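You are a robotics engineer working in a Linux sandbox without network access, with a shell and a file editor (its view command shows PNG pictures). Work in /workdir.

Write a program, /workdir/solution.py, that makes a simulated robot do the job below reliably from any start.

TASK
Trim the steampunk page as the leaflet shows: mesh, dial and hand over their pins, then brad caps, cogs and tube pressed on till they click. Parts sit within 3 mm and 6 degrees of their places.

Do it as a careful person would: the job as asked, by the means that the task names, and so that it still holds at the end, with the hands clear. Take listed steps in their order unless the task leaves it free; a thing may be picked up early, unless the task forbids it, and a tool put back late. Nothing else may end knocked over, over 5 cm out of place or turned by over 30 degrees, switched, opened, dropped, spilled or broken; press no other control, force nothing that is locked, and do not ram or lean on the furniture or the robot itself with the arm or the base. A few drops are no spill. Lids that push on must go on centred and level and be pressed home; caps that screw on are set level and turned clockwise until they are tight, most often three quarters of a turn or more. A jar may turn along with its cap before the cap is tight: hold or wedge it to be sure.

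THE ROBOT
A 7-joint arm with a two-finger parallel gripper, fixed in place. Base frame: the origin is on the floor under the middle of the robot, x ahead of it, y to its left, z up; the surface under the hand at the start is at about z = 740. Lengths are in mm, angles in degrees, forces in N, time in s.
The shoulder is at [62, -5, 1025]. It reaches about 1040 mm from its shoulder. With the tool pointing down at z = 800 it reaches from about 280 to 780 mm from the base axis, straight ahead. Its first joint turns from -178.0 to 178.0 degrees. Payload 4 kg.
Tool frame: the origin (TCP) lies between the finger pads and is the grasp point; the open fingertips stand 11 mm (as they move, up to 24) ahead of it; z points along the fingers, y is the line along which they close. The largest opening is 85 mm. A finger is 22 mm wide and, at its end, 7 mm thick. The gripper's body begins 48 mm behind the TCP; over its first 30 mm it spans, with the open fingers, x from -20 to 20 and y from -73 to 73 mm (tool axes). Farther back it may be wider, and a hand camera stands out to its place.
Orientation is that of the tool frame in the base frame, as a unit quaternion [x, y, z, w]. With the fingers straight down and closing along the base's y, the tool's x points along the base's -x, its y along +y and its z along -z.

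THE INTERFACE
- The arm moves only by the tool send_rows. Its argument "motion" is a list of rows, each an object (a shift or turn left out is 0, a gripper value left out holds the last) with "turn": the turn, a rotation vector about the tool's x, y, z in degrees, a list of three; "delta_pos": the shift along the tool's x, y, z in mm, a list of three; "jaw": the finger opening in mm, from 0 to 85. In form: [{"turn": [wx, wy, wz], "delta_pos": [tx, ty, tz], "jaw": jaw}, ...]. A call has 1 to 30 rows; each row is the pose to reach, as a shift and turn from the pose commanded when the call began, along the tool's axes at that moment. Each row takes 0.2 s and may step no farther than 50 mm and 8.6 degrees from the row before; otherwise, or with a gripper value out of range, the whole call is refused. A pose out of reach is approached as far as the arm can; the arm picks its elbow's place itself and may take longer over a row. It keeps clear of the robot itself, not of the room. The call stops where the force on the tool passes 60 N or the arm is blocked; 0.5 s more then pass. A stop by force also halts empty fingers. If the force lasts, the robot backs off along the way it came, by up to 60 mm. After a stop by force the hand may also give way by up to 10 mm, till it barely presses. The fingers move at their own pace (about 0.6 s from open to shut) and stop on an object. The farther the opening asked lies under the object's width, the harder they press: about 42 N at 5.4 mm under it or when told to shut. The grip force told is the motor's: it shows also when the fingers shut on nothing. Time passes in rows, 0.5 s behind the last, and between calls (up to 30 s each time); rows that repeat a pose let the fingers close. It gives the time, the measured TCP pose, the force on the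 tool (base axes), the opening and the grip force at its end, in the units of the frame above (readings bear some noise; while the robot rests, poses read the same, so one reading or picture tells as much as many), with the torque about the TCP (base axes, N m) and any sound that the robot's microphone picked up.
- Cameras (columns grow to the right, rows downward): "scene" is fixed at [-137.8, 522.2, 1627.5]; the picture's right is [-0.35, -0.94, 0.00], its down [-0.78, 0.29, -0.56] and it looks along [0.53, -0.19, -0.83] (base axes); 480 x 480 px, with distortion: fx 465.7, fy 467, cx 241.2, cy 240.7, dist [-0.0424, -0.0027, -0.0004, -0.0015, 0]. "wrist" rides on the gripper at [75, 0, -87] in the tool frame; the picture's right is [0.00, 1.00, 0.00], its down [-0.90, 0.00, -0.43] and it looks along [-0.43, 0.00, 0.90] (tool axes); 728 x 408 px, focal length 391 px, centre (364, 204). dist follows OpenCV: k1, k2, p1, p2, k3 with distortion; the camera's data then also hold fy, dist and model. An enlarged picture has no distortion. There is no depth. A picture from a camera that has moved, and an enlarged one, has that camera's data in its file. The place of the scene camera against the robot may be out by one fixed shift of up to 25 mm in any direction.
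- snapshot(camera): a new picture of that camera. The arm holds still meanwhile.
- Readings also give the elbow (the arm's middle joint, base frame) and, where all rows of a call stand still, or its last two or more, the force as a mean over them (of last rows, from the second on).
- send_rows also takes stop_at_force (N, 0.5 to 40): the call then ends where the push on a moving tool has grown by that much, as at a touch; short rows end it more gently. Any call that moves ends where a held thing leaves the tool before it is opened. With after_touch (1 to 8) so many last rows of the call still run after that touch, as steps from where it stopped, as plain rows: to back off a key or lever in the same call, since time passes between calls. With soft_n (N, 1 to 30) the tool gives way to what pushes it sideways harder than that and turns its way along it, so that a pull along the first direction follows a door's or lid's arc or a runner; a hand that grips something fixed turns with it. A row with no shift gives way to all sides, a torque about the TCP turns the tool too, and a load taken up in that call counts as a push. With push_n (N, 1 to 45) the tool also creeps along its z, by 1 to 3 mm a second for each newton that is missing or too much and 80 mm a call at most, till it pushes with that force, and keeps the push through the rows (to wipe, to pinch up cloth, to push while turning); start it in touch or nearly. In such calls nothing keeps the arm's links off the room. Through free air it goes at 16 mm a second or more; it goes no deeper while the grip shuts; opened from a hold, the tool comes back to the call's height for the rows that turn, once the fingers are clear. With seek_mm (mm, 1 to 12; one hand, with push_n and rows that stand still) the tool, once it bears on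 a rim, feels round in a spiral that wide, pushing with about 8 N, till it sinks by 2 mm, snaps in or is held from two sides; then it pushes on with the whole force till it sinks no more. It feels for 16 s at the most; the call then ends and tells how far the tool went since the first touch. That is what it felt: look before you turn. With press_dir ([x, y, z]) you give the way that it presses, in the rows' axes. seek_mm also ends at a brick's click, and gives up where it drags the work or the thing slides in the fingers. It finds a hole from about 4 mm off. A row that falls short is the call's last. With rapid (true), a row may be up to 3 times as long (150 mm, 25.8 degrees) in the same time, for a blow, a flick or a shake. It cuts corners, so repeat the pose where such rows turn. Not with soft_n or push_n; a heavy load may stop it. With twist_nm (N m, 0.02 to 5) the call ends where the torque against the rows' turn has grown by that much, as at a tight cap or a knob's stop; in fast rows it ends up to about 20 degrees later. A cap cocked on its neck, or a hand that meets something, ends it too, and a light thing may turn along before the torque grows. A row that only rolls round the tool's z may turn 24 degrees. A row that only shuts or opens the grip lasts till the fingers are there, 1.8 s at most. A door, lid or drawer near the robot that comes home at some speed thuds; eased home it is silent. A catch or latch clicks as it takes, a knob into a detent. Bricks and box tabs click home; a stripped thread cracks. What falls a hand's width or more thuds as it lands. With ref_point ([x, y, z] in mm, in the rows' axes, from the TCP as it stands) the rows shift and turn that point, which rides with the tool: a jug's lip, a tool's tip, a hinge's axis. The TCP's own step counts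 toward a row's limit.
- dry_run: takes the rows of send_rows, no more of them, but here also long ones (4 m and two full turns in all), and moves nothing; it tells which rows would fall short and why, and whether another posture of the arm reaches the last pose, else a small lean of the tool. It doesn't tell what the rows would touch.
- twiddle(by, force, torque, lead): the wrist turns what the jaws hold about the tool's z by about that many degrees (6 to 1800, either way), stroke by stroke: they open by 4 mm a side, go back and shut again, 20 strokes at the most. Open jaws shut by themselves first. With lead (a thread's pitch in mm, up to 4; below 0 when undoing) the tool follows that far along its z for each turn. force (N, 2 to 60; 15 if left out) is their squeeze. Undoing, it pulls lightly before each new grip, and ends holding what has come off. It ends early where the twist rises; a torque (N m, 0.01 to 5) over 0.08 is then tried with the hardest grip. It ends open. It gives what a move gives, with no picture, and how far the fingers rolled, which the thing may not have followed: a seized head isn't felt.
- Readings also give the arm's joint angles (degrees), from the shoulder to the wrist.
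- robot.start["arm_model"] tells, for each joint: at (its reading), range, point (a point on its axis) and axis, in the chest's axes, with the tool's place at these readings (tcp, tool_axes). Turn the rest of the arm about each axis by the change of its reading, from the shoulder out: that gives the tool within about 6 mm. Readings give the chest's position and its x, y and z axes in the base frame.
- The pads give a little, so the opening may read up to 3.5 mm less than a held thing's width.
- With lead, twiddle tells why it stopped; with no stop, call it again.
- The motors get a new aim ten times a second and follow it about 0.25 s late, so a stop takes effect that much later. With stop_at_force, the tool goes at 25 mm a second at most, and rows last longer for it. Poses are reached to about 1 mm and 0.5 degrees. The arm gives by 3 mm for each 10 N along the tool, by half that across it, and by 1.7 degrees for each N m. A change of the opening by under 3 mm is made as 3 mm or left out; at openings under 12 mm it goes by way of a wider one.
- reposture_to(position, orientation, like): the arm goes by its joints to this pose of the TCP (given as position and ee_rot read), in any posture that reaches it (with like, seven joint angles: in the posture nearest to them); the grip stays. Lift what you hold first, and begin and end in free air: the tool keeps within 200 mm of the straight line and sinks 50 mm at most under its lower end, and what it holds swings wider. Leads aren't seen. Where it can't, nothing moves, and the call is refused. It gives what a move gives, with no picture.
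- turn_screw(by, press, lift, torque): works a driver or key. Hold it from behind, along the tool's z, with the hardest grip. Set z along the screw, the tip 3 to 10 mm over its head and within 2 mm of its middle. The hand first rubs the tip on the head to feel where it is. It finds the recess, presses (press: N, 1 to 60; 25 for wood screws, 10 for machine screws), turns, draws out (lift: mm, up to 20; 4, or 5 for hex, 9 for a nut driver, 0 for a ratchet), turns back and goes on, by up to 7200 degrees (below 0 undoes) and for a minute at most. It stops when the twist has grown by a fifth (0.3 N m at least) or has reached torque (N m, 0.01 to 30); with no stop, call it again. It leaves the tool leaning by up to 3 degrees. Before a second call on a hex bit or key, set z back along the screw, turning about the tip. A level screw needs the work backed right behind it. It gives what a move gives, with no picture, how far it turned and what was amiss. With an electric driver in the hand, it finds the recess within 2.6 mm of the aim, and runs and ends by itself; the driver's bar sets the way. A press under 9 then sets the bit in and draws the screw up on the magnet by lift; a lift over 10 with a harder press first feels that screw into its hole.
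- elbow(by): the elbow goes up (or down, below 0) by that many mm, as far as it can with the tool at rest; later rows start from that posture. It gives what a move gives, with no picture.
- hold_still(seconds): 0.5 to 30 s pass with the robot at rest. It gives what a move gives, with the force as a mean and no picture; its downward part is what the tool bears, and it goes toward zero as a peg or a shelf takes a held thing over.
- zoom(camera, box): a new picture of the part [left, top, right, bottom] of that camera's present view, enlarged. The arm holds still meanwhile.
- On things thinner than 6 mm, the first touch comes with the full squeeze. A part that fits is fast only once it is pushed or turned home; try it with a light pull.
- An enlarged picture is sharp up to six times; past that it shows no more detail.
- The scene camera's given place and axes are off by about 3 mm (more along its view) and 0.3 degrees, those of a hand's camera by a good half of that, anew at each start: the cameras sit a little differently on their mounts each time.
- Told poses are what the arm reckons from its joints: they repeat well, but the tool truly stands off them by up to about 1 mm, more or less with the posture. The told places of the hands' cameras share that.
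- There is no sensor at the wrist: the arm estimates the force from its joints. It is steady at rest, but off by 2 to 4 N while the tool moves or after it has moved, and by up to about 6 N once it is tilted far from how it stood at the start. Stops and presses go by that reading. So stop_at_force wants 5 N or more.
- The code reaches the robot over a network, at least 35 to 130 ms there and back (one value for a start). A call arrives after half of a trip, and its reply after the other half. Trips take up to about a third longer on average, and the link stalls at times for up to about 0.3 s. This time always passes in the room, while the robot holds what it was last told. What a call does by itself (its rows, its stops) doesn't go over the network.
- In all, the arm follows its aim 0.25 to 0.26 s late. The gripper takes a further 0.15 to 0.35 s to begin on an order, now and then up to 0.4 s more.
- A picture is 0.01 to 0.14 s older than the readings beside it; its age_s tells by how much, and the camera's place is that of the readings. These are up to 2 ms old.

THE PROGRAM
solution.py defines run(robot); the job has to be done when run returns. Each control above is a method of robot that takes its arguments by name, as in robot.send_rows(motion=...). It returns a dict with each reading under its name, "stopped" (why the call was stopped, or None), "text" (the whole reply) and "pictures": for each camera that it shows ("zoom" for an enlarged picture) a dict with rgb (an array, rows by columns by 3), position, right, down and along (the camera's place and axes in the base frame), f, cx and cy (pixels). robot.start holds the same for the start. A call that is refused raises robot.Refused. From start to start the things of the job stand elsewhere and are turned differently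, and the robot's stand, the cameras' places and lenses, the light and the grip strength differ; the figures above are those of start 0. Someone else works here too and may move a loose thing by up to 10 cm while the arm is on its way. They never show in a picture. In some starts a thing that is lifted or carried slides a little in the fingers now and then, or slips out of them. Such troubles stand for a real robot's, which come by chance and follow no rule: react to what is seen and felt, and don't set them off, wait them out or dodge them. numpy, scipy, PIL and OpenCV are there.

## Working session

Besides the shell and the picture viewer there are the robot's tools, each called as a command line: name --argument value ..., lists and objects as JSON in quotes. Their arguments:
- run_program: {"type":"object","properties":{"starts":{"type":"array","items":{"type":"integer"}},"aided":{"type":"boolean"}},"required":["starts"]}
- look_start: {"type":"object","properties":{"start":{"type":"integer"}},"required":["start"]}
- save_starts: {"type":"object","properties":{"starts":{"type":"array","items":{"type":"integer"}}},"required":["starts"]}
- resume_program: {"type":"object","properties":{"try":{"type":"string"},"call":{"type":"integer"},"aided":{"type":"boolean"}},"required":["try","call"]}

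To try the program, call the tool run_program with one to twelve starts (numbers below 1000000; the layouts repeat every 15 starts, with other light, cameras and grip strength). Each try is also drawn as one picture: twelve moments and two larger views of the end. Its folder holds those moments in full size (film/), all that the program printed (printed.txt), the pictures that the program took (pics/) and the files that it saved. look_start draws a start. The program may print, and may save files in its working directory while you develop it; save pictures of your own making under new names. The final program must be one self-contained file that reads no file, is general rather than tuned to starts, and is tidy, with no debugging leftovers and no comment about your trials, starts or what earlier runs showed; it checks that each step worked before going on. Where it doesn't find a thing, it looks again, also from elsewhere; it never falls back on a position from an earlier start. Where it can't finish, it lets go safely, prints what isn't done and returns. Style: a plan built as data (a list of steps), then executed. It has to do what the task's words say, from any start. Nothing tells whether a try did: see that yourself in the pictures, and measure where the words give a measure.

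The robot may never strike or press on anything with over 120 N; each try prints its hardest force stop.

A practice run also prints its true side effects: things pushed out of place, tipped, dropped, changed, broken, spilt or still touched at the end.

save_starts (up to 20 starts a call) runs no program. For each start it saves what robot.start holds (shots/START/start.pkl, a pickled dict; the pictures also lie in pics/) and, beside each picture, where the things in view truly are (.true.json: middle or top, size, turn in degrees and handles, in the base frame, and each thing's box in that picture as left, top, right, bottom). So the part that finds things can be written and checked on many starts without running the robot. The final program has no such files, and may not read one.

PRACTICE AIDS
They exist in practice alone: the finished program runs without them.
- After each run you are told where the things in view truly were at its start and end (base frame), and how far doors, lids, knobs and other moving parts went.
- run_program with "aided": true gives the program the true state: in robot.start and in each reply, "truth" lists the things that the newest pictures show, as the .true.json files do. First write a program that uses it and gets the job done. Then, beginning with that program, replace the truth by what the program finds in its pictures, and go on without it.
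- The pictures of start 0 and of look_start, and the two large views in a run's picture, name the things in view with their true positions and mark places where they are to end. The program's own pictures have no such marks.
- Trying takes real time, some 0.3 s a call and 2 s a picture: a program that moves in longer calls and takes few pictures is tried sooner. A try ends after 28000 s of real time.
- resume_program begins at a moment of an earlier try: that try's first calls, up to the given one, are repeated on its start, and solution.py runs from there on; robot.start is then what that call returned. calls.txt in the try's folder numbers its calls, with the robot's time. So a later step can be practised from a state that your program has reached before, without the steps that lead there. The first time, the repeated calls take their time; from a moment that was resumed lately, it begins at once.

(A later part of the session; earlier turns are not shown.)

```bash
cd /workdir && sed -n 1,420p solution.py
```

```text
"""Trims the steampunk page: finds page and parts by their edges, then fits the parts one by one.

Poses are 4 x 4 matrices in mm. The page's frame has its origin in the middle of its printed face,
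x to the right, y towards its top and z up. A part's frame has its origin at the foot of its bore.
"""
import contextlib
import itertools
import math
from dataclasses import dataclass

import cv2
import numpy as np
from numpy.linalg import inv, norm
from scipy import ndimage
from scipy.optimize import least_squares
from scipy.spatial.transform import Rotation as Rot


class Trouble(Exception):
    """A step did not work."""


# ---------------------------------------------------------------- geometry

def pose(R=np.eye(3), t=(0, 0, 0)):
    T = np.eye(4)
    T[:3, :3], T[:3, 3] = R, t
    return T


def turn(axis, degrees):
    return Rot.from_euler(axis, degrees, degrees=True).as_matrix()


def shift(x=0, y=0, z=0):
    return pose(t=(x, y, z))


def nudge(x):
    """The pose for a shift (mm) and a rotation vector (degrees)."""
    return pose(Rot.from_rotvec(x[3:6], degrees=True).as_matrix(), x[:3])


def offset(A, B):
    """Shift and rotation vector from pose A to pose B, in A's axes."""
    D = inv(A) @ B
    return np.r_[D[:3, 3], Rot.from_matrix(D[:3, :3]).as_rotvec(degrees=True)]


def between(A, B, step):
    """Poses on the straight way from A to B, at most step mm and 7 degrees apart."""
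    x = offset(A, B)
    n = max(1, math.ceil(norm(x[:3]) / step), math.ceil(norm(x[3:]) / 7))
    return [A @ nudge(x * k / n) for k in range(1, n + 1)]


def apply(T, points):
    return np.asarray(points, float) @ T[:3, :3].T + T[:3, 3]


def unit(v):
    return v / (norm(v, axis=-1, keepdims=True) + 1e-12)


def bearing(v):
    return math.degrees(math.atan2(v[1], v[0]))


def slant(v):
    """The angle between unit vectors and straight up."""
    return np.degrees(np.arccos(np.clip(v[..., 2], -1, 1)))


def swing(a, b):
    """The least rotation that takes the unit vector a to b."""
    axis = np.cross(a, b)
    return Rot.from_rotvec(unit(axis) * math.atan2(norm(axis), a @ b)).as_matrix()


def down(yaw, tilt=0):
    """Fingers down, the hand camera looking towards yaw; tilt leans the fingers that way."""
    return turn('z', yaw) @ turn('y', -tilt) @ np.diag([-1., 1., -1.])


def polar(radius, degrees):
    a = np.radians(degrees)
    return np.stack([radius * np.cos(a), radius * np.sin(a)], -1)


def circle(radius, centre=(0, 0)):
    return polar(radius, np.arange(0, 360, 5.0)) + centre


def box(width, depth, centre=(0, 0), corner=0.0):
    out = []
    for k, sign in enumerate([(1, 1), (-1, 1), (-1, -1), (1, -1)]):
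        arc = polar(corner, 90 * k + np.linspace(0, 90, 5 if corner else 1))
        out.append(arc + np.array(sign) * (width / 2 - corner, depth / 2 - corner))
    return np.vstack(out) + centre


def at_height(outline, z):
    return np.c_[outline, np.full(len(outline), z)]


def spin(outline, degrees, centre=(0, 0)):
    return outline @ turn('z', degrees)[:2, :2].T + centre


def gear(teeth, tip, root, phase=0.26, wider=0.0):
    at = (np.arange(teeth)[:, None] + phase + np.array([-.26, -.12, .12, .26, .5])) * 360 / teeth
    at += np.degrees(wider / tip) * np.array([-1, -1, 1, 1, 0])
    return polar(np.array([root, tip, tip, root, root]), at).reshape(-1, 2)


def windows(spokes, inner, outer, width):
    out = []
    for k in range(spokes):
        arcs = []
        for r in (outer, inner):
            gap = np.degrees(np.arcsin(width / 2 / r))
            arcs.append(polar(r, k * 360 / spokes + np.linspace(gap, 360 / spokes - gap, 9)))
        out.append(np.vstack([arcs[0], arcs[1][::-1]]))
    return out


def skin(low, high, step):
    """Points on the faces of a box."""
    axes = [np.linspace(a, b, math.ceil((b - a) / step) + 1) for a, b in zip(low, high)]
    grid = np.stack(np.meshgrid(*axes), -1).reshape(-1, 3)
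    return grid[(np.isclose(grid, low) | np.isclose(grid, high)).any(1)]


# ---------------------------------------------------------------- seeing

class Shape:
    """A rigid thing as the edges that a camera may see and the space that it fills."""
    CELL = 0.25

    def __init__(self, step):
        self.step = step
        self.marks = np.zeros((0, 7))
        self.barrels, self.slabs, self.cells = [], [], None
        self.middle, self.sketches = np.zeros(3), {}
        self.colour, self.spots = None, None

    def line(self, outline, z, shade=0):
        """An edge at the height z; shade is 1 where its inside is darker, -1 where lighter."""
        p = np.vstack([outline, outline[:1]])
        arc = np.r_[0, np.cumsum(norm(np.diff(p, axis=0), axis=1))]
        n = max(1, round(arc[-1] / self.step))
        s = (np.arange(n) + .5) * arc[-1] / n
        before, here, after = (np.c_[np.interp(s + d, arc, p[:, 0]), np.interp(s + d, arc, p[:, 1]), np.full(n, z)]
                               for d in (-.25, 0, .25))
        straight = norm(after - before, axis=1) > 0.48
        self.marks = np.vstack([self.marks, np.c_[here, unit(after - before), np.full(n, shade)][straight]])
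        return self

    def plate(self, outlines, z0, z1):
        """A flat piece: its outer outline, then those of its holes."""
        for o in outlines:
            self.line(o, z0).line(o, z1)
        self.slabs.append((outlines, z0, z1))
        return self

    def lathe(self, profile, rings=(), bore=0.0):
        """A round piece from (radius, height) pairs; rings are the pairs that show as edges."""
        for (r0, z0), (r1, z1) in zip(profile, profile[1:]):
            if r0 == r1:
                self.barrels.append((r0, z0, z1))
            cuts = np.linspace(0, 1, 2 if r0 == r1 else 6)
            for a, b in zip(cuts, cuts[1:]):
                rim = circle(min(r0 + (r1 - r0) * a, r0 + (r1 - r0) * b))
                self.slabs.append(([rim] + ([circle(bore)] if bore else []), z0 + (z1 - z0) * a, z0 + (z1 - z0) * b))
        for r, z in rings:
            self.line(circle(r), z)
        return self

    def fill(self):
        corners = np.vstack([at_height(o[0], z) for o, z0, z1 in self.slabs for z in (z0, z1)])
        self.low, self.high = corners.min(0), corners.max(0)
        self.middle = (self.low + self.high) / 2
        self.radius = norm(corners - self.middle, axis=1).max()
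        self.origin = self.low - 2 * self.CELL
        nx, ny, nz = np.ceil((self.high - self.origin) / self.CELL).astype(int) + 3
        self.cells = np.zeros((nz, ny, nx), bool)
        heights = self.origin[2] + np.arange(nz) * self.CELL
        for outlines, z0, z1 in self.slabs:
            mask = np.zeros((ny, nx), np.uint8)
            polygons = [np.round((o - self.origin[:2]) / self.CELL * 16).astype(np.int32) for o in outlines]
            cv2.fillPoly(mask, polygons, 1, shift=4)
            self.cells[(heights >= z0 - 1e-6) & (heights <= z1 + 1e-6)] |= mask > 0
        self.cells = ndimage.binary_erosion(self.cells)
        return self

    def paint(self, colour, z0, z1, radius=99.0):
        """Names the colour that the thing has between two heights."""
        p = np.random.default_rng(0).uniform(self.low, self.high, (20000, 3))
        p = p[self.inside(p) & (p[:, 2] > z0) & (p[:, 2] < z1) & (norm(p[:, :2], axis=1) < radius)]
        along = np.linspace(p[:, 0].min(), p[:, 0].max(), 44)[2:-2]
        self.colour, self.spots = colour, p[np.abs(p[:, :1] - along).argmin(0)]
        return self

    def inside(self, p):
        i = np.clip(np.round((p - self.origin) / self.CELL).astype(int), 0, np.array(self.cells.shape[::-1]) - 1)
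        return self.cells[i[..., 2], i[..., 1], i[..., 0]]

    def edges(self, eye):
        """The edge marks (point, direction, shade) that show from the eye, in the thing's frame."""
        marks = [self.marks]
        for r, z0, z1 in self.barrels:
            if norm(eye[:2]) > 3 * r:
                for side in (-1, 1):
                    x, y = polar(r, bearing(eye) + side * math.degrees(math.acos(r / norm(eye[:2]))))
                    marks += [[x, y, z, 0, 0, 1, 0] for z in np.arange(z0 + self.step / 2, z1, self.step)]
        marks = np.vstack(marks)
        if self.cells is not None:
            marks = marks[~self.inside(marks[:, None, :3] + unit(eye - marks[:, :3])[:, None] * SIGHT[:, None]).any(1)]
        return marks

    def sketch(self, eye):
        """A sample of the edge marks that show from about that direction."""
        key = tuple(np.round(4 * unit(eye - self.middle)))
        if key not in self.sketches:
            marks = self.edges(self.middle + 200 * unit(np.array(key)))
            self.sketches[key] = np.random.default_rng(0).permutation(marks)[:160]
        return self.sketches[key]


SIGHT = np.r_[0.4:3:0.4, 3:20:1.0]  # steps along a line of sight
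COLOUR = 0.3  # the weight of colour beside edges


class View:
    """A picture and the pose of its camera."""

    def __init__(self, pic, mount=np.eye(4), wood=(205, 160, 108)):
        self.rgb, self.wood = np.ascontiguousarray(pic['rgb']), np.asarray(wood, float)
        self.told = pose(Rot.from_matrix(np.array([pic['right'], pic['down'], pic['along']]).T).as_matrix(), pic['position'])
        self.T = self.told @ mount
        self.f = np.array([pic['f'], pic.get('fy', pic['f'])], float)
        self.c = np.array([pic['cx'], pic['cy']], float) - 0.5
        self.size = np.array(self.rgb.shape[1::-1])
        if np.any(pic.get('dist', 0)):
            K = np.array([[self.f[0], 0, self.c[0]], [0, self.f[1], self.c[1]], [0, 0, 1]])
            self.rgb = cv2.undistort(self.rgb, K, np.array(pic['dist'], float))
        self.blocked = np.zeros(self.rgb.shape[:2], np.uint8)
        self.blurs = {}
        self.tool, self.gap = None, 0  # a held part shows between the fingers

    def project(self, points, T=None):
        T = self.T if T is None else T
        d = (np.asarray(points, float) - T[:3, 3]) @ T[:3, :3]
        return self.c + self.f * d[..., :2] / np.maximum(d[..., 2:], 1)

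    def cast(self, uv, z):
        """Where the pixels' rays meet the level z."""
        uv = np.asarray(uv, float)
        d = np.concatenate([(uv - self.c) / self.f, np.ones(uv.shape[:-1] + (1,))], -1) @ self.T[:3, :3].T
        return self.T[:3, 3] + d * (z - self.T[2, 3]) / np.minimum(d[..., 2:], -1e-3)

    def scale(self, point):
        """Pixels per mm at the point."""
        return self.f[0] / max(1, (point - self.T[:3, 3]) @ self.T[:3, 2])

    def frames(self, uv):
        return ((uv > 2) & (uv < self.size - 3)).all(-1)

    def shows(self, uv):
        i = np.clip(np.round(uv).astype(int), 0, self.size - 1)
        return self.frames(uv) & (self.blocked[i[..., 1], i[..., 0]] == 0)

    def hide(self, points):
        """Leaves out the patch of the picture that the points span."""
        cv2.fillConvexPoly(self.blocked, cv2.convexHull(np.round(self.project(points)).astype(np.int32)), 1)

    def smooth(self, sigma):
        if sigma not in self.blurs:
            self.blurs[sigma] = cv2.GaussianBlur(self.rgb.astype(np.float32), (0, 0), sigma)
        return self.blurs[sigma]

    def sample(self, uv, sigma=1.0):
        flat = np.asarray(uv, np.float32).reshape(len(uv), -1, 2)
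        rgb = cv2.remap(self.smooth(sigma), flat, None, cv2.INTER_LINEAR, borderMode=cv2.BORDER_REPLICATE)
        return rgb.reshape(np.shape(uv)[:-1] + (3,))

    def tint(self, rgb, name):
        """How surely, 0 to 1, these colours are of the named sort; the board's wood is the reference."""
        r, g, b = np.moveaxis(np.log(rgb / self.wood + 0.08), -1, 0)
        return np.clip({'red': 4 * (r + b - 2 * g - 0.25), 'teal': 4 * (g - r - 0.35), 'grey': 7 * (b - r - 0.16),
                        'tan': 8 * (0.3 - b + r), 'dark': np.maximum(7 * (b - r - 0.16), -4 * (r + 0.8))}[name], 0, 1)

    def outline(self, shape, T):
        """The shape's edge marks in view at the pose T, their pixels and their normals."""
        marks = shape.edges(apply(inv(T), self.T[:3, 3]))
        uv = self.project(apply(T, marks[:, :3]))
        along = unit(self.project(apply(T, marks[:, :3] + 0.1 * marks[:, 3:6])) - uv)
        ok = self.shows(uv)
        if self.tool is not None:
            ok |= self.frames(uv) & (np.abs(apply(inv(self.tool) @ T, marks[:, :3])[:, 1]) < self.gap / 2)
        return marks[ok], uv[ok], along[ok, ::-1] * (1, -1)

    def match(self, shape, T, reach):
        """For the shape's edge points the picture's edges within reach (pixels) and their weights."""
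        marks, uv, normal = self.outline(shape, T)
        points = marks[:, :3]
        if not len(points):
            return points, uv, normal, np.zeros(0)
        step = max(0.5, reach / 10)
        s = np.arange(-round(reach / step) - 2, round(reach / step) + 3) * step
        side = normal[:, ::-1] * (1, -1)
        line = uv[:, None] + s[:, None] * normal[:, None]
        sigma = 0.8 if reach < 6 else 1.5
        left, mid, right = (self.sample(line + k * sigma * side[:, None], sigma) for k in (-1, 0, 1))
        slope = ((left + mid + right)[:, 2:] - (left + mid + right)[:, :-2]) / (6 * step)
        across = norm(slope, axis=-1)
        along = norm(right - left, axis=-1)[:, 1:-1] / (2 * sigma)
        g, s = across[:, 1:-1], s[2:-2]
        peak = (g >= across[:, :-2]) & (g > across[:, 2:]) & (along[:, 1:-1] < 0.7 * g)
        peak &= slope[:, 1:-1].sum(-1) * marks[:, 6:] <= 0
        strength = g / (g + 4.0)
        k = np.argmax(peak * strength * np.exp(-0.7 * (s / reach) ** 2), 1)
        n = np.arange(len(k))
        a, b, c = across[n, k], across[n, k + 1], across[n, k + 2]
        found = s[k] + step * np.clip(0.5 * (a - c) / np.minimum(a - 2 * b + c, -1e-6), -1, 1)
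        return points, uv + found[:, None] * normal, normal, peak[n, k] * strength[n, k] ** 2


def fit(shape, views, T, reach, spread=(20, 20, 20, 40, 40, 40)):
    """The pose near T at which the shape's edges lie on those in the views. reach is how far off
    T may be (mm); spread says how far (mm, degrees, in the thing's axes) it may differ from T."""
    prior, stiff = T, 1 / np.array(spread, float)
    for mm in [r for r in (6, 4, 2.5, 1.6, 1.0, 0.6) if r <= reach] + [0.4, 0.25]:
        found = []
        for v in views:
            px = max(1.5, mm * v.scale(T[:3, 3]))
            found.append((v, px) + v.match(shape, T, px))
        for _ in range(3):
            H, b = np.diag(stiff ** 2), -stiff ** 2 * offset(prior, T)
            for v, px, points, target, normal, weight in found:
                if not len(points):
                    continue
                C = inv(v.T) @ T
                d = apply(C, points)
                miss = ((v.c + v.f * d[:, :2] / d[:, 2:] - target) * normal).sum(1)
                pull = normal * v.f / d[:, 2:]
                g = np.c_[pull, -(pull * d[:, :2]).sum(1) / d[:, 2]] @ C[:3, :3]
                J = np.c_[g, np.radians(np.cross(points, g))]
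                w = weight / (1 + (miss / (0.35 * px)) ** 2) ** 2 / (0.7 * px) ** 2
                H, b = H + J.T @ (J * w[:, None]), b - J.T @ (w * miss)
            T = T @ nudge(np.linalg.solve(H, b))
    return T


def agreement(shape, views, T):
    """The share of the shape's edges, 0 to 1, that the views show where the pose T puts them."""
    total = count = 0
    for v in views:
        px = max(1.2, 0.25 * v.scale(T[:3, 3]))
        weight = v.match(shape, T, px)[-1]
        total, count = total + np.minimum(1, 2 * weight).sum(), count + len(weight)
    return total / max(count, 0.15 * len(shape.marks))


class Chart:
    """A view redrawn from above round a point, as how clearly an edge of each direction shows."""
    BINS = 12

    def __init__(self, shape, view, centre, reach, cell):
        self.shape, self.eye, self.centre, self.cell = shape, view.T[:3, 3], centre, cell
        self.n, self.m = math.ceil(1.3 * shape.radius / cell), math.ceil(reach / cell)
        axis = np.arange(-2 * (self.n + self.m), 2 * (self.n + self.m) + 1) * cell / 2
        uv = view.project(centre + np.stack(np.meshgrid(axis, axis, 0, indexing='ij'), -1)[:, :, 0])
        rgb = view.sample(uv, max(0.6, round(0.3 * cell * view.scale(centre), 1)))
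        gx, gy = np.gradient(np.sqrt(rgb + 8), axis=(0, 1))
        xx, yy, xy = (gx * gx).sum(-1), (gy * gy).sum(-1), (gx * gy).sum(-1)
        weight = cv2.erode(view.shows(uv).astype(np.uint8), None) / (xx + yy + 0.015)
        a, b = (cv2.GaussianBlur(f * weight, (0, 0), 1.2)[::2, ::2] for f in (xx - yy, 2 * xy))
        layers = [-a * math.cos(t) - b * math.sin(t) for t in np.arange(self.BINS) * 2 * np.pi / self.BINS]
        if shape.colour:
            layers.append(view.tint(rgb[::2, ::2], shape.colour))
        self.patches = np.lib.stride_tricks.sliding_window_view(np.float32(layers), (2 * self.m + 1,) * 2, axis=(1, 2))

    def flatten(self, p):
        return (self.eye + (p - self.eye) * (self.centre[2] - self.eye[2]) / (p[:, 2:] - self.eye[2]) - self.centre)[:, :2]

    def gather(self, layer, p):
        i = np.clip(np.round(p / self.cell).astype(int) + self.n, 0, 2 * self.n)
        return self.patches[layer, i[:, 0], i[:, 1]].sum(0) / len(p)

    def best(self, R):
        """The best score of the shape in this attitude, and where its middle then seems to be."""
        T = pose(R, self.centre - R @ self.shape.middle)
        marks = self.shape.sketch((self.eye - T[:3, 3]) @ R)
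        p = self.flatten(apply(T, marks[:, :3]))
        d = self.flatten(apply(T, marks[:, :3] + marks[:, 3:6])) - p
        score = self.gather(np.round(np.arctan2(d[:, 1], d[:, 0]) / np.pi * self.BINS).astype(int) % self.BINS, p)
        if self.shape.colour:
            score += COLOUR * (self.gather(self.BINS, self.flatten(apply(T, self.shape.spots))) - 1)
        k = np.unravel_index(score.argmax(), score.shape)
        return score[k], self.centre + np.r_[np.array(k) - self.m, 0] * self.cell


def search(shape, views, centre, attitudes, reach, cell):
    """For each attitude the score and pose at which the shape suits the views best; best first."""
    charts, found = [Chart(shape, v, centre, reach, cell) for v in views], []
    for R in attitudes:
        scores, spots = zip(*(c.best(R) for c in charts))
        middle, apart = spots[0], 0
        if len(charts) > 1:
            across = [np.eye(3) - np.outer(ray, ray) for ray in (unit(s - c.eye) for s, c in zip(spots, charts))]
            middle = np.linalg.solve(sum(across), sum(A @ s for A, s in zip(across, spots)))
            apart = norm(across[0] @ (middle - spots[0])) + max(0, abs(middle[2] - centre[2]) - 12)
        found.append((np.mean(scores) - 0.03 * apart, pose(R, middle - R @ shape.middle)))
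    return sorted(found, key=lambda f: -f[0])


def merit(shape, views, T):
    """How well the views bear out the shape's edges and colour at the pose T."""
    if not shape.colour:
```

```bash
cd /workdir && sed -n 420,900p solution.py
```

```text
    if not shape.colour:
        return agreement(shape, views, T)
    tint = np.mean([v.tint(v.sample(v.project(apply(T, shape.spots))), shape.colour) for v in views])
    return agreement(shape, views, T) + COLOUR * (tint - 1)


# ---------------------------------------------------------------- the kit

def page_shape():
    s = Shape(1.5).line(box(187, 251), 0, -1)
    s.radius = 125
    for centre, angle, nx, ny in (((-53.5, 97.45), -4, 6, 4), ((-8.5, -19.5), 7, 5, 4), ((-18.5, -100.5), -3, 7, 4)):
        s.line(spin(box(9 * nx + 1.6, 9 * ny + 1.6), angle, centre), 0, 1)
        for i in range(nx):
            for j in range(ny):
                s.line(spin(box(7.4, 7.4, (9 * i - 4.5 * (nx - 1), 9 * j - 4.5 * (ny - 1))), angle, centre), 0, -1)
    for centre, teeth, tip, root in (((50, -70), 18, 26, 22.6), ((16.4, -36.4), 13, 19, 15.6), ((44.7, -16.6), 9, 13, 10.5)):
        s.line(gear(teeth, tip, root) + centre, 0, 1)
    for centre, teeth, tip, root in (((6.5, 107.5), 10, 14, 11.3), ((74.5, 20.5), 10, 13, 10.5),
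                                     ((-71.5, -46.5), 12, 16, 12.8)):
        for side in (-1, 1):
            s.line(gear(teeth, tip + 0.3 * side, root + 0.3 * side, -0.26, 0.3 * side) + centre, 0, side)
    return s


def knob(s, foot, top):
    profile = [(6.8, foot), (6.8, top - 2.6), (4, top - .75), (0, top)]
    return s.lathe(profile, [(6.8, foot + .25), (6.9, top - 4.65), (6.65, top - 2.45)])


def cog_shape(teeth, tip, root, spokes=0, inner=0, outer=0, width=0):
    return knob(Shape(0.8).plate([gear(teeth, tip, root)] + windows(spokes, inner, outer, width), 0, 3), 3, 14).fill()


def cap_shape():
    return knob(Shape(0.6).line(circle(2.2), 0).line(circle(4), 11.25), 0, 12).fill().paint('grey', 8, 11, 4)


def hand_shape():
    arrow = np.array([(5, -2.2), (16, -1.25), (16, -3.65), (24.1, 0), (16, 3.65), (16, 1.25), (5, 2.2)])
    s = Shape(0.6).plate([arrow], 0, 2)
    return s.lathe([(6.2, 0), (6.2, 7.5), (5.7, 8)], [(6.2, 0), (6.2, 7.5), (2.55, 8)], 2.5).fill().paint('red', 0, 4)


def dial_shape():
    s = Shape(1.0).lathe([(27.5, 0), (27.5, 7), (26.5, 7.7)], [(27.5, 0), (27.5, 7)], 2.5)
    s.line(circle(24.6), 7.7, -1).line(circle(2.5), 7.7, 1).line(circle(23.05), 7.7, 1).line(circle(22.65), 7.7, -1)
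    for k in range(12):
        s.line(spin(box(8.45, 1.3, (18.6, 0)), 30 * k), 7.7, 1)
    return s.plate([circle(5.9, (0, 36)), circle(2.6, (0, 36))], 0, 4.5).plate([box(4, 4, (0, 28.8))], 0, 4.5).fill()


def mesh_shape():
    holes = [box(6.6, 6.6, (9 * i, 9 * j), 1.6) for i in range(-2, 3) for j in range(-4, 5)]
    s = Shape(2.0).plate([box(47.4, 83.5)] + holes, 0, 2.4).fill()
    border = [(x, y) for x in np.linspace(-20, 20, 12) for y in (-40.5, 40.5)]
    border += [(x, y) for x in (-22.5, 22.5) for y in range(-35, 36, 10)]
    s.colour, s.spots = 'tan', at_height(border, 2.4)
    return s


def tube_shape():
    half = [(6.5, 21.6), (6.8, 21.6), (6.8, 28.5), (6.3, 29)]
    s = Shape(0.8).lathe([(r, -z) for r, z in half[::-1]] + half, [(6.55, -28.75), (6.8, -21.6), (6.8, 21.6), (6.55, 28.75)])
    return s.fill().paint('teal', -21, 21)


def spins(step, stop=360):
    return [pose(turn('z', a)) for a in np.arange(0, stop - 1e-6, step)]


@dataclass
class Pinch:
    """A way to take a part: its width there, tool poses in its frame and how poor each hold is."""
    width: float
    holds: np.ndarray
    costs: np.ndarray


def pinch_across(width, frames, contact, length):
    """The fingers close along x of each frame, on points of contact that stand for that length."""
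    tip, centre = fingertip(width), contact.mean(0)
    across = np.array([[0, 1, 0], [1, 0, 0], [0, 0, -1.]])
    holds, costs = [], []
    sides, depths = (0, -3.5, 3.5, -7, 7, -10, 10, -11.3, 11.3), np.arange(-2, 9.1, 0.7)
    for pitch in range(0, 360, 10):
        R = turn('x', pitch) @ across
        for side, depth in itertools.product(sides, depths):
            x, _, z = ((contact - centre) @ frames[0][:3, :3] @ R + (side, 0, -depth)).T
            covered = length * np.clip(np.minimum(11 - np.abs(x), -z) / 2.5, 0, 1).mean()
            if covered > 1.2:
                holds.append(pose(R, -R @ (side, 0, tip - depth)))
                costs.append(4 / covered + 0.03 * abs(side))
    anchors = np.array([pose(F[:3, :3], centre) for F in frames])
    return Pinch(width, (anchors[:, None] @ np.array(holds)).reshape(-1, 4, 4), np.tile(costs, len(anchors)))


def barrel(width, z0, z1):
    return pinch_across(width, spins(10), np.c_[np.zeros((16, 2)), np.linspace(z0, z1, 16)], z1 - z0)


def faces(width, radius, z, length):
    disc = np.vstack([polar(r * radius, np.arange(0, 360, 30)) for r in (0.6, 0.9)])
    return pinch_across(width, [pose(turn('y', 90)), pose(turn('y', -90))], at_height(disc, z), length)


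def edges(width, pitches=(0, 20, -20, 30, -30), depths=(0.6, 1.8, 2.9)):
    """A thin plate by its long edges. With no room under it, only the corners of tilted pads catch it."""
    holds, costs = [], []
    for yaw, y, pitch, depth in itertools.product((90, 270), range(-33, 34, 11), pitches, depths):
        if pitch or depth > 1:
            R = down(yaw, pitch)
            holds.append(pose(R, (0, y, -depth) - R @ (-11 * np.sign(R[2, 0].round(3)), 0, fingertip(width))))
            costs.append(2.5 + abs(y) / 50 - depth / 2)
    return Pinch(width, np.array(holds), np.array(costs))


@dataclass(eq=False)
class Kind:
    name: str
    shape: Shape
    count: int
    period: float  # the turn about z after which it looks the same; 0 if it is round
    lean: float  # how far it can tilt where it rests on an edge
    sign: tuple  # what gives it away in a survey: which map, over what radius, how full
    pinches: list
    twins: list = (np.eye(4),)  # poses in which it looks nearly the same
    tumbled: list = ()  # other ways in which it can lie
    topples: list = ((20, 0.5),)  # tilts at which it may be let go, and their costs
    lies: bool = False  # its z axis is level when it rests
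    squeeze: float = 6.0  # how far under its width the fingers are told to close
    thin: bool = False  # the fingertips have to touch what it lies on

    def __post_init__(self):
        self.same = spins(self.period or 10)
        if self.lies:
            self.same += [pose(turn('x', 180)) @ S for S in self.same]
        self.rest = turn('y', 90) if self.lies else np.eye(3)
        self.points = self.shape.marks[:, :3]
        self.field = max(60, 2.3 * self.shape.radius + 20)

    def attitudes(self, rest, lean, slack=1.9):
        """The ways it may lie like that, tilted by up to lean, so close together that its rim moves by slack."""
        step = min(15, math.degrees(slack / self.shape.radius))
        full = self.period if abs(rest[2, 2]) > 0.5 else 180 if self.lies else 360
        yaws = np.linspace(0, full, max(1, math.ceil(full / step)), endpoint=False)
        grid = np.arange(-(lean // (1.8 * step)), lean // (1.8 * step) + 1) * 1.8 * step
        tilts = [(a, b, 0) for a in grid for b in grid if math.hypot(a, b) <= lean + 1]
        return [R @ turn('z', yaw) @ rest for R in Rot.from_rotvec(tilts, degrees=True).as_matrix() for yaw in yaws]

    def nearest(self, T, like):
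        """Of the poses in which it looks as at T, the one that is turned least from like."""
        T = max((T @ S for S in self.same), key=lambda U: np.trace(U[:3, :3].T @ like[:3, :3]))
        return T if self.period else pose(swing(like[:3, 2], T[:3, 2]) @ like[:3, :3], T[:3, 3])

    def upright(self, R):
        """The nearest attitude in which it rests on a flat top."""
        axis = unit(R[:, 2] * (1, 1, 0)) if self.lies else np.array([0, 0, 1.])
        return swing(R[:, 2], axis) @ R


def make_kinds():
    side, over = turn('x', 90), turn('x', 180)
    steps = [shift(x, y) for x in (-9, 0, 9) for y in (-9, 0, 9)]
    return {k.name: k for k in (
        Kind('mesh', mesh_shape(), 1, 180, 24, ('busy', 26, 0.85), [edges(50)], steps, squeeze=4.5, thin=True),
        Kind('dial', dial_shape(), 1, 360, 24, ('busy', 26, 0.6), [barrel(55, 0.3, 7)], spins(30)),
        Kind('large cog', cog_shape(18, 27, 23.55, 6, 8, 19.65, 3.3), 1, 60, 30, ('busy', 26, 0.75),
             [barrel(13.6, 3, 11.3)], spins(20, 60)),
        Kind('middle cog', cog_shape(13, 20, 16.55, 5, 8, 13.6, 2.6), 1, 360, 42, ('busy', 19, 0.75),
             [barrel(13.6, 3, 11.3)], spins(360 / 13)),
        Kind('tube', tube_shape(), 1, 0, 28, ('teal', 22, 0.2),
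             [barrel(13, -20, 20), faces(58, 6.3, 0, 7)], lies=True),
        Kind('small cog', cog_shape(9, 14, 11.25).paint('dark', 0, 3), 1, 40, 55, ('dark', 11, 0.4),
             [barrel(13.6, 3, 11.3)]),
        Kind('hand', hand_shape(), 1, 360, 45, ('red', 12, 0.12), [barrel(12.4, 0.3, 7.5), faces(8, 6, 4, 12)],
             tumbled=[side @ turn('z', -9), side.T @ turn('z', 9), over],
             topples=[(20, 0.4), (35, 0.8), (46, 1.4), (90, 3), (115, 3.5)]),
        Kind('cap', cap_shape(), 3, 0, 45, ('grey', 6, 0.3), [barrel(13.6, 0.3, 9.3)],
             tumbled=[side, over], topples=[(20, 0.4), (33, 0.9), (90, 3), (115, 3.5)]))}


@dataclass(eq=False)
class Thing:
    kind: Kind
    T: np.ndarray
    placed: bool = False
    clicked: bool = False
    tried: tuple = ()  # tool poses from which taking it failed
    pushed: tuple = ()  # places from which it has been pushed

    @property
    def middle(self):
        return apply(self.T, self.kind.shape.middle)


# ---------------------------------------------------------------- moving

class Kinematics:
    """The arm's geometry: where the tool is for given joints, and good joints for a pose."""

    def __init__(self, start):
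        m = start['arm_model']
        axes, origin = np.array(start['chest axes'], float).T, np.array(start['chest position'], float)
        self.q0 = np.radians(m['at'])
        self.limit = np.radians(m['range'])
        self.point = np.array(m['point']) @ axes.T + origin
        self.axis = np.array(m['axis']) @ axes.T
        self.axis /= norm(self.axis, axis=1)[:, None]
        self.tool = pose(Rot.from_quat(start['ee_rot']).as_matrix(), start['position'])

    def forward(self, q):
        """Tool pose, and the points and axes of the joints."""
        turns = Rot.from_rotvec(self.axis * (q - self.q0)[:, None]).as_matrix()
        R, t = np.eye(3), np.zeros(3)
        points, axes = np.empty((7, 3)), np.empty((7, 3))
        for i in range(7):
            points[i], axes[i] = R @ self.point[i] + t, R @ self.axis[i]
            R = R @ turns[i]
            t = points[i] - R @ self.point[i]
        return pose(R, t) @ self.tool, points, axes

    def solve(self, T, q, tidy=0.0):
        """Joints near q for the pose T, or None. tidy pulls the elbow upright."""
        lo, hi = self.limit[:, 0] + np.radians(4), self.limit[:, 1] - np.radians(4)
        lo[3] += np.radians(4)
        q = np.clip(q, lo, hi)
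        for k in range(40):
            now, points, axes = self.forward(q)
            err = np.r_[(T[:3, 3] - now[:3, 3]) / 400, Rot.from_matrix(T[:3, :3] @ now[:3, :3].T).as_rotvec()]
            if np.abs(err).max() < 1e-3 and (k > 6 or not tidy):
                return q
            J = np.vstack([np.cross(axes, now[:3, 3] - points).T / 400, axes.T])
            pull = np.zeros(7)
            pull[2] = -tidy * q[2] * (k < 6)
            for _ in range(2):
                step = pull + J.T @ np.linalg.solve(J @ J.T + 1e-4 * np.eye(6), err - J @ pull)
                stuck = ((q <= lo) & (step < 0)) | ((q >= hi) & (step > 0))
                if not stuck.any():
                    break
                J[:, stuck], pull[stuck] = 0, 0
            q = np.clip(q + step * min(1, 0.5 / (np.abs(step).max() + 1e-9)), lo, hi)
        return None

    def within(self, tools):
        """Whether the arm is long enough for these tool poses."""
        wrists = tools[:, :3, 3] - tools[:, :3, 2] * norm(self.tool[:3, 3] - self.point[5])
        joints = self.point[[1, 3, 5]]
        return norm(wrists - joints[0], axis=1) < 0.993 * norm(np.diff(joints, axis=0), axis=1).sum()

    def posture(self, T):
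        """The elbow-up joints for the pose T, or None."""
        wrist = T[:3, 3] - T[:3, 2] * norm(self.tool[:3, 3] - self.point[5]) - self.point[0]
        q = np.radians([np.degrees(np.arctan2(wrist[1], wrist[0])), 35, 0, 85, 0, 60, 0])
        now = self.forward(q)[0]
        best = None
        rel = now[:3, :3].T @ T[:3, :3]
        roll = np.arctan2(rel[1, 0] - rel[0, 1], rel[0, 0] + rel[1, 1]) * np.sign(self.axis[6] @ self.tool[:3, 2])
        for r in [roll] + ([-np.sign(roll) * 3.0] if abs(roll) > 2.2 else []):
            q[6] = r
            found = self.solve(T, q.copy(), tidy=1.0)
            if found is not None and (best is None or self.strain(found) < self.strain(best)):
                best = found
        return best

    def strain(self, q):
        """How awkward a posture is: elbow swung out, joints near their ends."""
        room = np.degrees(np.minimum(q - self.limit[:, 0], self.limit[:, 1] - q))
        return abs(np.degrees(q[2])) / 30 + np.sum(np.maximum(0, 1 - room / 25) ** 2) * 2


def fingertip(width):
    """How far the fingertips stand ahead of the TCP at this opening."""
    return math.sqrt(57.5 ** 2 - (width / 2 - 5.5) ** 2) - 33.4


def finger_boxes(width, wider=0.0):
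    """Pad, backing and link of both fingers as (low, high) corners in the tool frame."""
    y, z = width / 2, fingertip(width)
    right = [((-11, y, z - 38), (11, y + 7.5 + wider, z)), ((-9, y, z - 45), (9, y + 14 + wider, z - 9)),
             ((-18, y + 2, z - 62), (18, y + 34, z - 36))]
    return right + [((a[0], -b[1], a[2]), (b[0], -a[1], b[2])) for a, b in right]


BODY = np.vstack([skin(low, high, 20) for low, high in (
    ((-20, -73, -110), (20, 73, -48)), ((55, -16, -125), (105, 16, -80)), ((-62, -18, -130), (-30, 18, -85)),
    ((-48, -48, -300), (48, 48, -95)), ((40, -48, -175), (100, 48, -145)))])


def hand_points(width, opening=None):
    """Points on the hand, for fingers that move between the two openings."""
    boxes = finger_boxes(width, 0 if opening is None else (opening - width) / 2)
    points = np.vstack([skin(low, high, (3.7, 6, 18)[k % 3]) for k, (low, high) in enumerate(boxes)])
    keep = (points[:, 2] > fingertip(width) - 16) | (np.abs(points[:, 0]) > 17)
    return np.vstack([points[keep], BODY])


YIELD = 0.4  # mm that the arm gives for each newton
SPLAY = 0.00055  # it gives outwards too: by this share for each mm of reach


class Arm:
    """The robot's controls in terms of poses in the base frame."""

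    def __init__(self, robot):
        self.robot, self.kin = robot, Kinematics(robot.start)
        self.clicks = 0  # snaps heard, less pops
        self.note(robot.start)
        self.lens = View(robot.start['pictures']['wrist'])
        self.camera = inv(self.T) @ self.lens.told
        self.mount, self.wood = np.eye(4), self.lens.wood

    def note(self, reply, aim=None, settle=0.0):
        """Takes in a reply. Rows count from the commanded pose, so that is kept as aim."""
        self.reply = reply
        self.T = pose(Rot.from_quat(reply['ee_rot']).as_matrix(), reply['position'])
        self.q = np.radians(reply['joint angles'])
        self.width = reply['gripper_width']
        if aim is None or reply['stopped'] or self.misses(aim, 2.5):
            self.aim = self.T
        else:
            self.aim = aim @ nudge(settle * offset(aim, self.T))
        heard = str(reply.get('heard', ''))
        self.clicks += heard.count('snap') + heard.count('click') - heard.count('pop')
        return reply['stopped']

    def follow(self, path, jaw=None, **options):
        """Goes through the poses. Returns why it stopped, or None."""
        for first in range(0, len(path), 30):
            steps = [offset(self.aim, T) for T in path[first:first + 30]]
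            rows = [dict(delta_pos=x[:3].tolist(), turn=x[3:].tolist()) for x in steps]
            if jaw is not None:
                rows = [dict(row, jaw=float(jaw)) for row in rows]
            last = path[first + len(rows) - 1]
            stopped = self.note(self.robot.send_rows(motion=rows, **options), last, 0.25 * (norm(steps[-1]) > 10))
            if stopped or self.misses(last, 15):
                return stopped
        return None

    def line(self, goal, step=40, jaw=None, **options):
        return self.follow(between(self.aim, goal, step) + [goal], jaw, **options)

    def creep(self, goals):
        """Goes to the goals in turn, slowly over the last stretch, and stops at a touch."""
        path = [T for A, B in zip([self.aim] + goals, goals) for T in between(A, B, 1 if B is goals[-1] else 4)]
        return self.follow(path, stop_at_force=7)

    def jaws(self, width):
        self.follow([self.aim] * 3, min(85, width))

    def push(self, force, side=(0, 0, 0)):
        """Bears straight down with that force; side is a shift across it."""
        way = -unit(np.r_[SPLAY * self.T[:2, 3], 1])
        self.follow([shift(*side) @ self.aim] * 6, push_n=min(force, 45), press_dir=(way @ self.aim[:3, :3]).tolist())
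        if force > 45:
            self.follow([shift(*way * (force - 45) * YIELD) @ self.aim] * 4)

    def gripping(self):
        return self.reply['grasp_force'] > 4 and self.width > 3

    def misses(self, goal, mm):
        x = offset(self.T, goal)
        return max(norm(x[:3]), norm(x[3:])) > mm

    def reposture(self, goal, q):
        try:
            self.note(self.robot.reposture_to(position=goal[:3, 3].tolist(), like=np.degrees(q).tolist(),
                                              orientation=Rot.from_matrix(goal[:3, :3]).as_quat().tolist()), goal)
        except self.robot.Refused as refusal:
            raise Trouble('the arm cannot get there') from refusal

    def snap(self, point=None, field=None):
        """A hand camera picture; with field, enlarged to that many mm of height round the point."""
        if field is None:
            pic = self.robot.snapshot(camera='wrist')['pictures']['wrist']
        else:
            self.lens.T = self.T @ self.camera @ self.mount
            half = self.lens.size / 2 * np.clip(field * self.lens.scale(point) / self.lens.size[1], 1 / 6, 1)
            middle = np.clip(self.lens.project(point), half, self.lens.size - half)
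            pic = self.robot.zoom(camera='wrist', box=np.r_[middle - half, middle + half].tolist())['pictures']['zoom']
        view = View(pic, self.mount, self.wood)
        view.tool, view.gap = self.T, self.width
        for low, high in finger_boxes(self.width):
            view.hide(apply(self.T, skin(np.subtract(low, 1), np.add(high, 1), 100)))
        return view


# ---------------------------------------------------------------- the table

TABLE_TOP = 740.0  # in the base frame
TABLE, BOARD = -13.0, -4.0  # these and all further heights are in the page's frame
CRUISE = 42.0
PINS = [(40, 62, 24), (40, 98, 12), (-50, 71, 10.2), (-50, -1, 10.2),
        (50, -70, 10.2), (16.4, -36.4, 10.2), (44.7, -16.6, 10.2)]
FIXTURES = ([(box(620, 290), BOARD), (box(187, 251), 0)]
            + [(box(9, 184, (x, 0)), 4) for x in (-98.5, 98.5)] + [(box(124, 9, (0, y)), 4) for y in (-130.5, 130.5)]
            + [(circle(2, (x, y)), z) for x, y, z in PINS] + [(box(6, 21, (x, -88)), 11.5) for x in (-65, -27)]
            + [(box(7, 4, (x, y)), 2) for x in (-277, -239) for y in (71, 90)]
            + [(circle(2, at), 2) for at in ((167, 61), (252, 81))]
            + [(box(36, 6, (-165, y)), 4) for y in (43, 87)])


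class Ground:
    """How high everything on the table stands, on a 1 mm grid of the page's frame."""
    LOW = np.array([-750, -500])
    TILTS = np.array([nudge((0, 0, 0, a, b, 0)) for a, b in itertools.product(np.arange(-21, 22, 1.5), repeat=2)
                      if math.hypot(a, b) < 22])

    def __init__(self, page, leaflet, things=()):
        self.frame = inv(page)
        self.z = np.full((1200, 1500), TABLE, np.float32)
        for outline, z in FIXTURES:
            self.add(outline, z)
        for thing in things:
            for outlines, z0, z1 in thing.kind.shape.slabs:
                p = apply(self.frame @ thing.T, np.vstack([at_height(outlines[0], z) for z in (z0, z1)]))
                self.add(p[:, :2], p[:, 2].max())
        left, right = np.array(leaflet, float)
        back = unit(right - left)[::-1] * (-1, 1)
        for depth in range(0, 130, 2):
            behind = np.array([end + d * back for end in (left, right) for d in (depth, 200)])
            self.add(behind, TABLE + 2.1 * (depth + 2))
        self.grown = {0: self.z}

    def add(self, outline, z):
        hull = cv2.convexHull(np.round(outline - self.LOW).astype(np.int32))
        x, y, w, h = cv2.boundingRect(hull)
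        patch = self.z[max(y, 0):y + h, max(x, 0):x + w]
        if patch.size:
            np.maximum(patch, cv2.fillConvexPoly(patch.copy(), hull - (max(x, 0), max(y, 0)), float(z)), out=patch)

    def clearance(self, T, points, margin=1):
        """How far the points stay above everything at the pose or poses T, with all things taken
        to be wider by margin (mm)."""
        if margin not in self.grown:
            disc = cv2.getStructuringElement(cv2.MORPH_ELLIPSE, (2 * abs(margin) + 1,) * 2)
            self.grown[margin] = (cv2.dilate if margin > 0 else cv2.erode)(self.z, disc)
        F = np.float32(self.frame @ T)
        x, y, z = np.moveaxis(F[..., :3, :3] @ np.float32(points.T) + F[..., :3, 3:], -2, 0)
        i, j = (np.clip(v - low + 0.5, 0, n - 1).astype(int) for v, low, n in zip((x, y), self.LOW, self.z.shape[::-1]))
        return (z - self.grown[margin][j, i]).min(-1)

    def settle(self, T, points):
        """The pose in which a plate that is at T comes to rest."""
        poses = pose(turn('z', bearing(T[:3, 0])), T[:3, 3]) @ self.TILTS
        drops = self.clearance(poses, points, 0)
        return shift(z=-drops.max()) @ poses[drops.argmax()]

    def misfit(self, kind, T):
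        """How far a part at the pose T would float or be sunk in."""
        return max(0, self.clearance(T, kind.points, 2), -self.clearance(T, kind.points, -2))


def spot_page(view):
    """Poses of what may be the page, a pale oblong in a rim of wood, in a view; best first."""
    cell, grid = 5, np.arange(-900, 901, 5)
    uv = view.project(np.stack(np.meshgrid(grid, grid, TABLE_TOP - TABLE), -1)[:, :, 0])
    rgb, seen = view.sample(uv) + 5, view.shows(uv)
    blue = np.log(rgb[..., 2] / rgb[..., 0])
    pale = np.float32(np.clip((blue - np.percentile(blue[seen], 25)) / 0.25 - 0.4, 0, 1) * seen)
    scores = []
    for yaw in range(0, 180, 4):
        outlines = [np.round(spin(box(*size), yaw) / cell + 45).astype(np.int32)
                    for size in ((177, 241), (200, 264), (270, 310))]
        masks = [cv2.fillPoly(np.zeros((91, 91), np.float32), part, 1) for part in (outlines[:1], outlines[1:])]
        scores.append(sum(cv2.filter2D(layer, -1, m / m.sum()) for layer, m in zip((pale, seen - pale), masks)))
    best, found = np.max(scores, 0), []
    while best.max() > 1.1 and len(found) < 3:
        j, i = np.unravel_index(best.argmax(), best.shape)
        found.append(pose(turn('z', 4 * np.argmax([s[j, i] for s in scores])), (grid[i], grid[j], TABLE_TOP - TABLE)))
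        cv2.circle(best, (int(i), int(j)), 30, 0, -1)
    return found


def locate_page(shape, view):
    """How well a hand camera view shows the page, and its pose."""
    found = [(0, None)]
    for guess in spot_page(view)[:1]:
        attitudes = [guess[:3, :3] @ turn('z', half + a) for half in (0, 180) for a in np.arange(-9, 10, 1.5)]
        for _, T in search(shape, [view], guess[:3, 3], attitudes, 24, 2.0)[:3]:
            T = fit(shape, [view], T, 6, spread=(20, 20, 10, 0.1, 0.1, 5))
```

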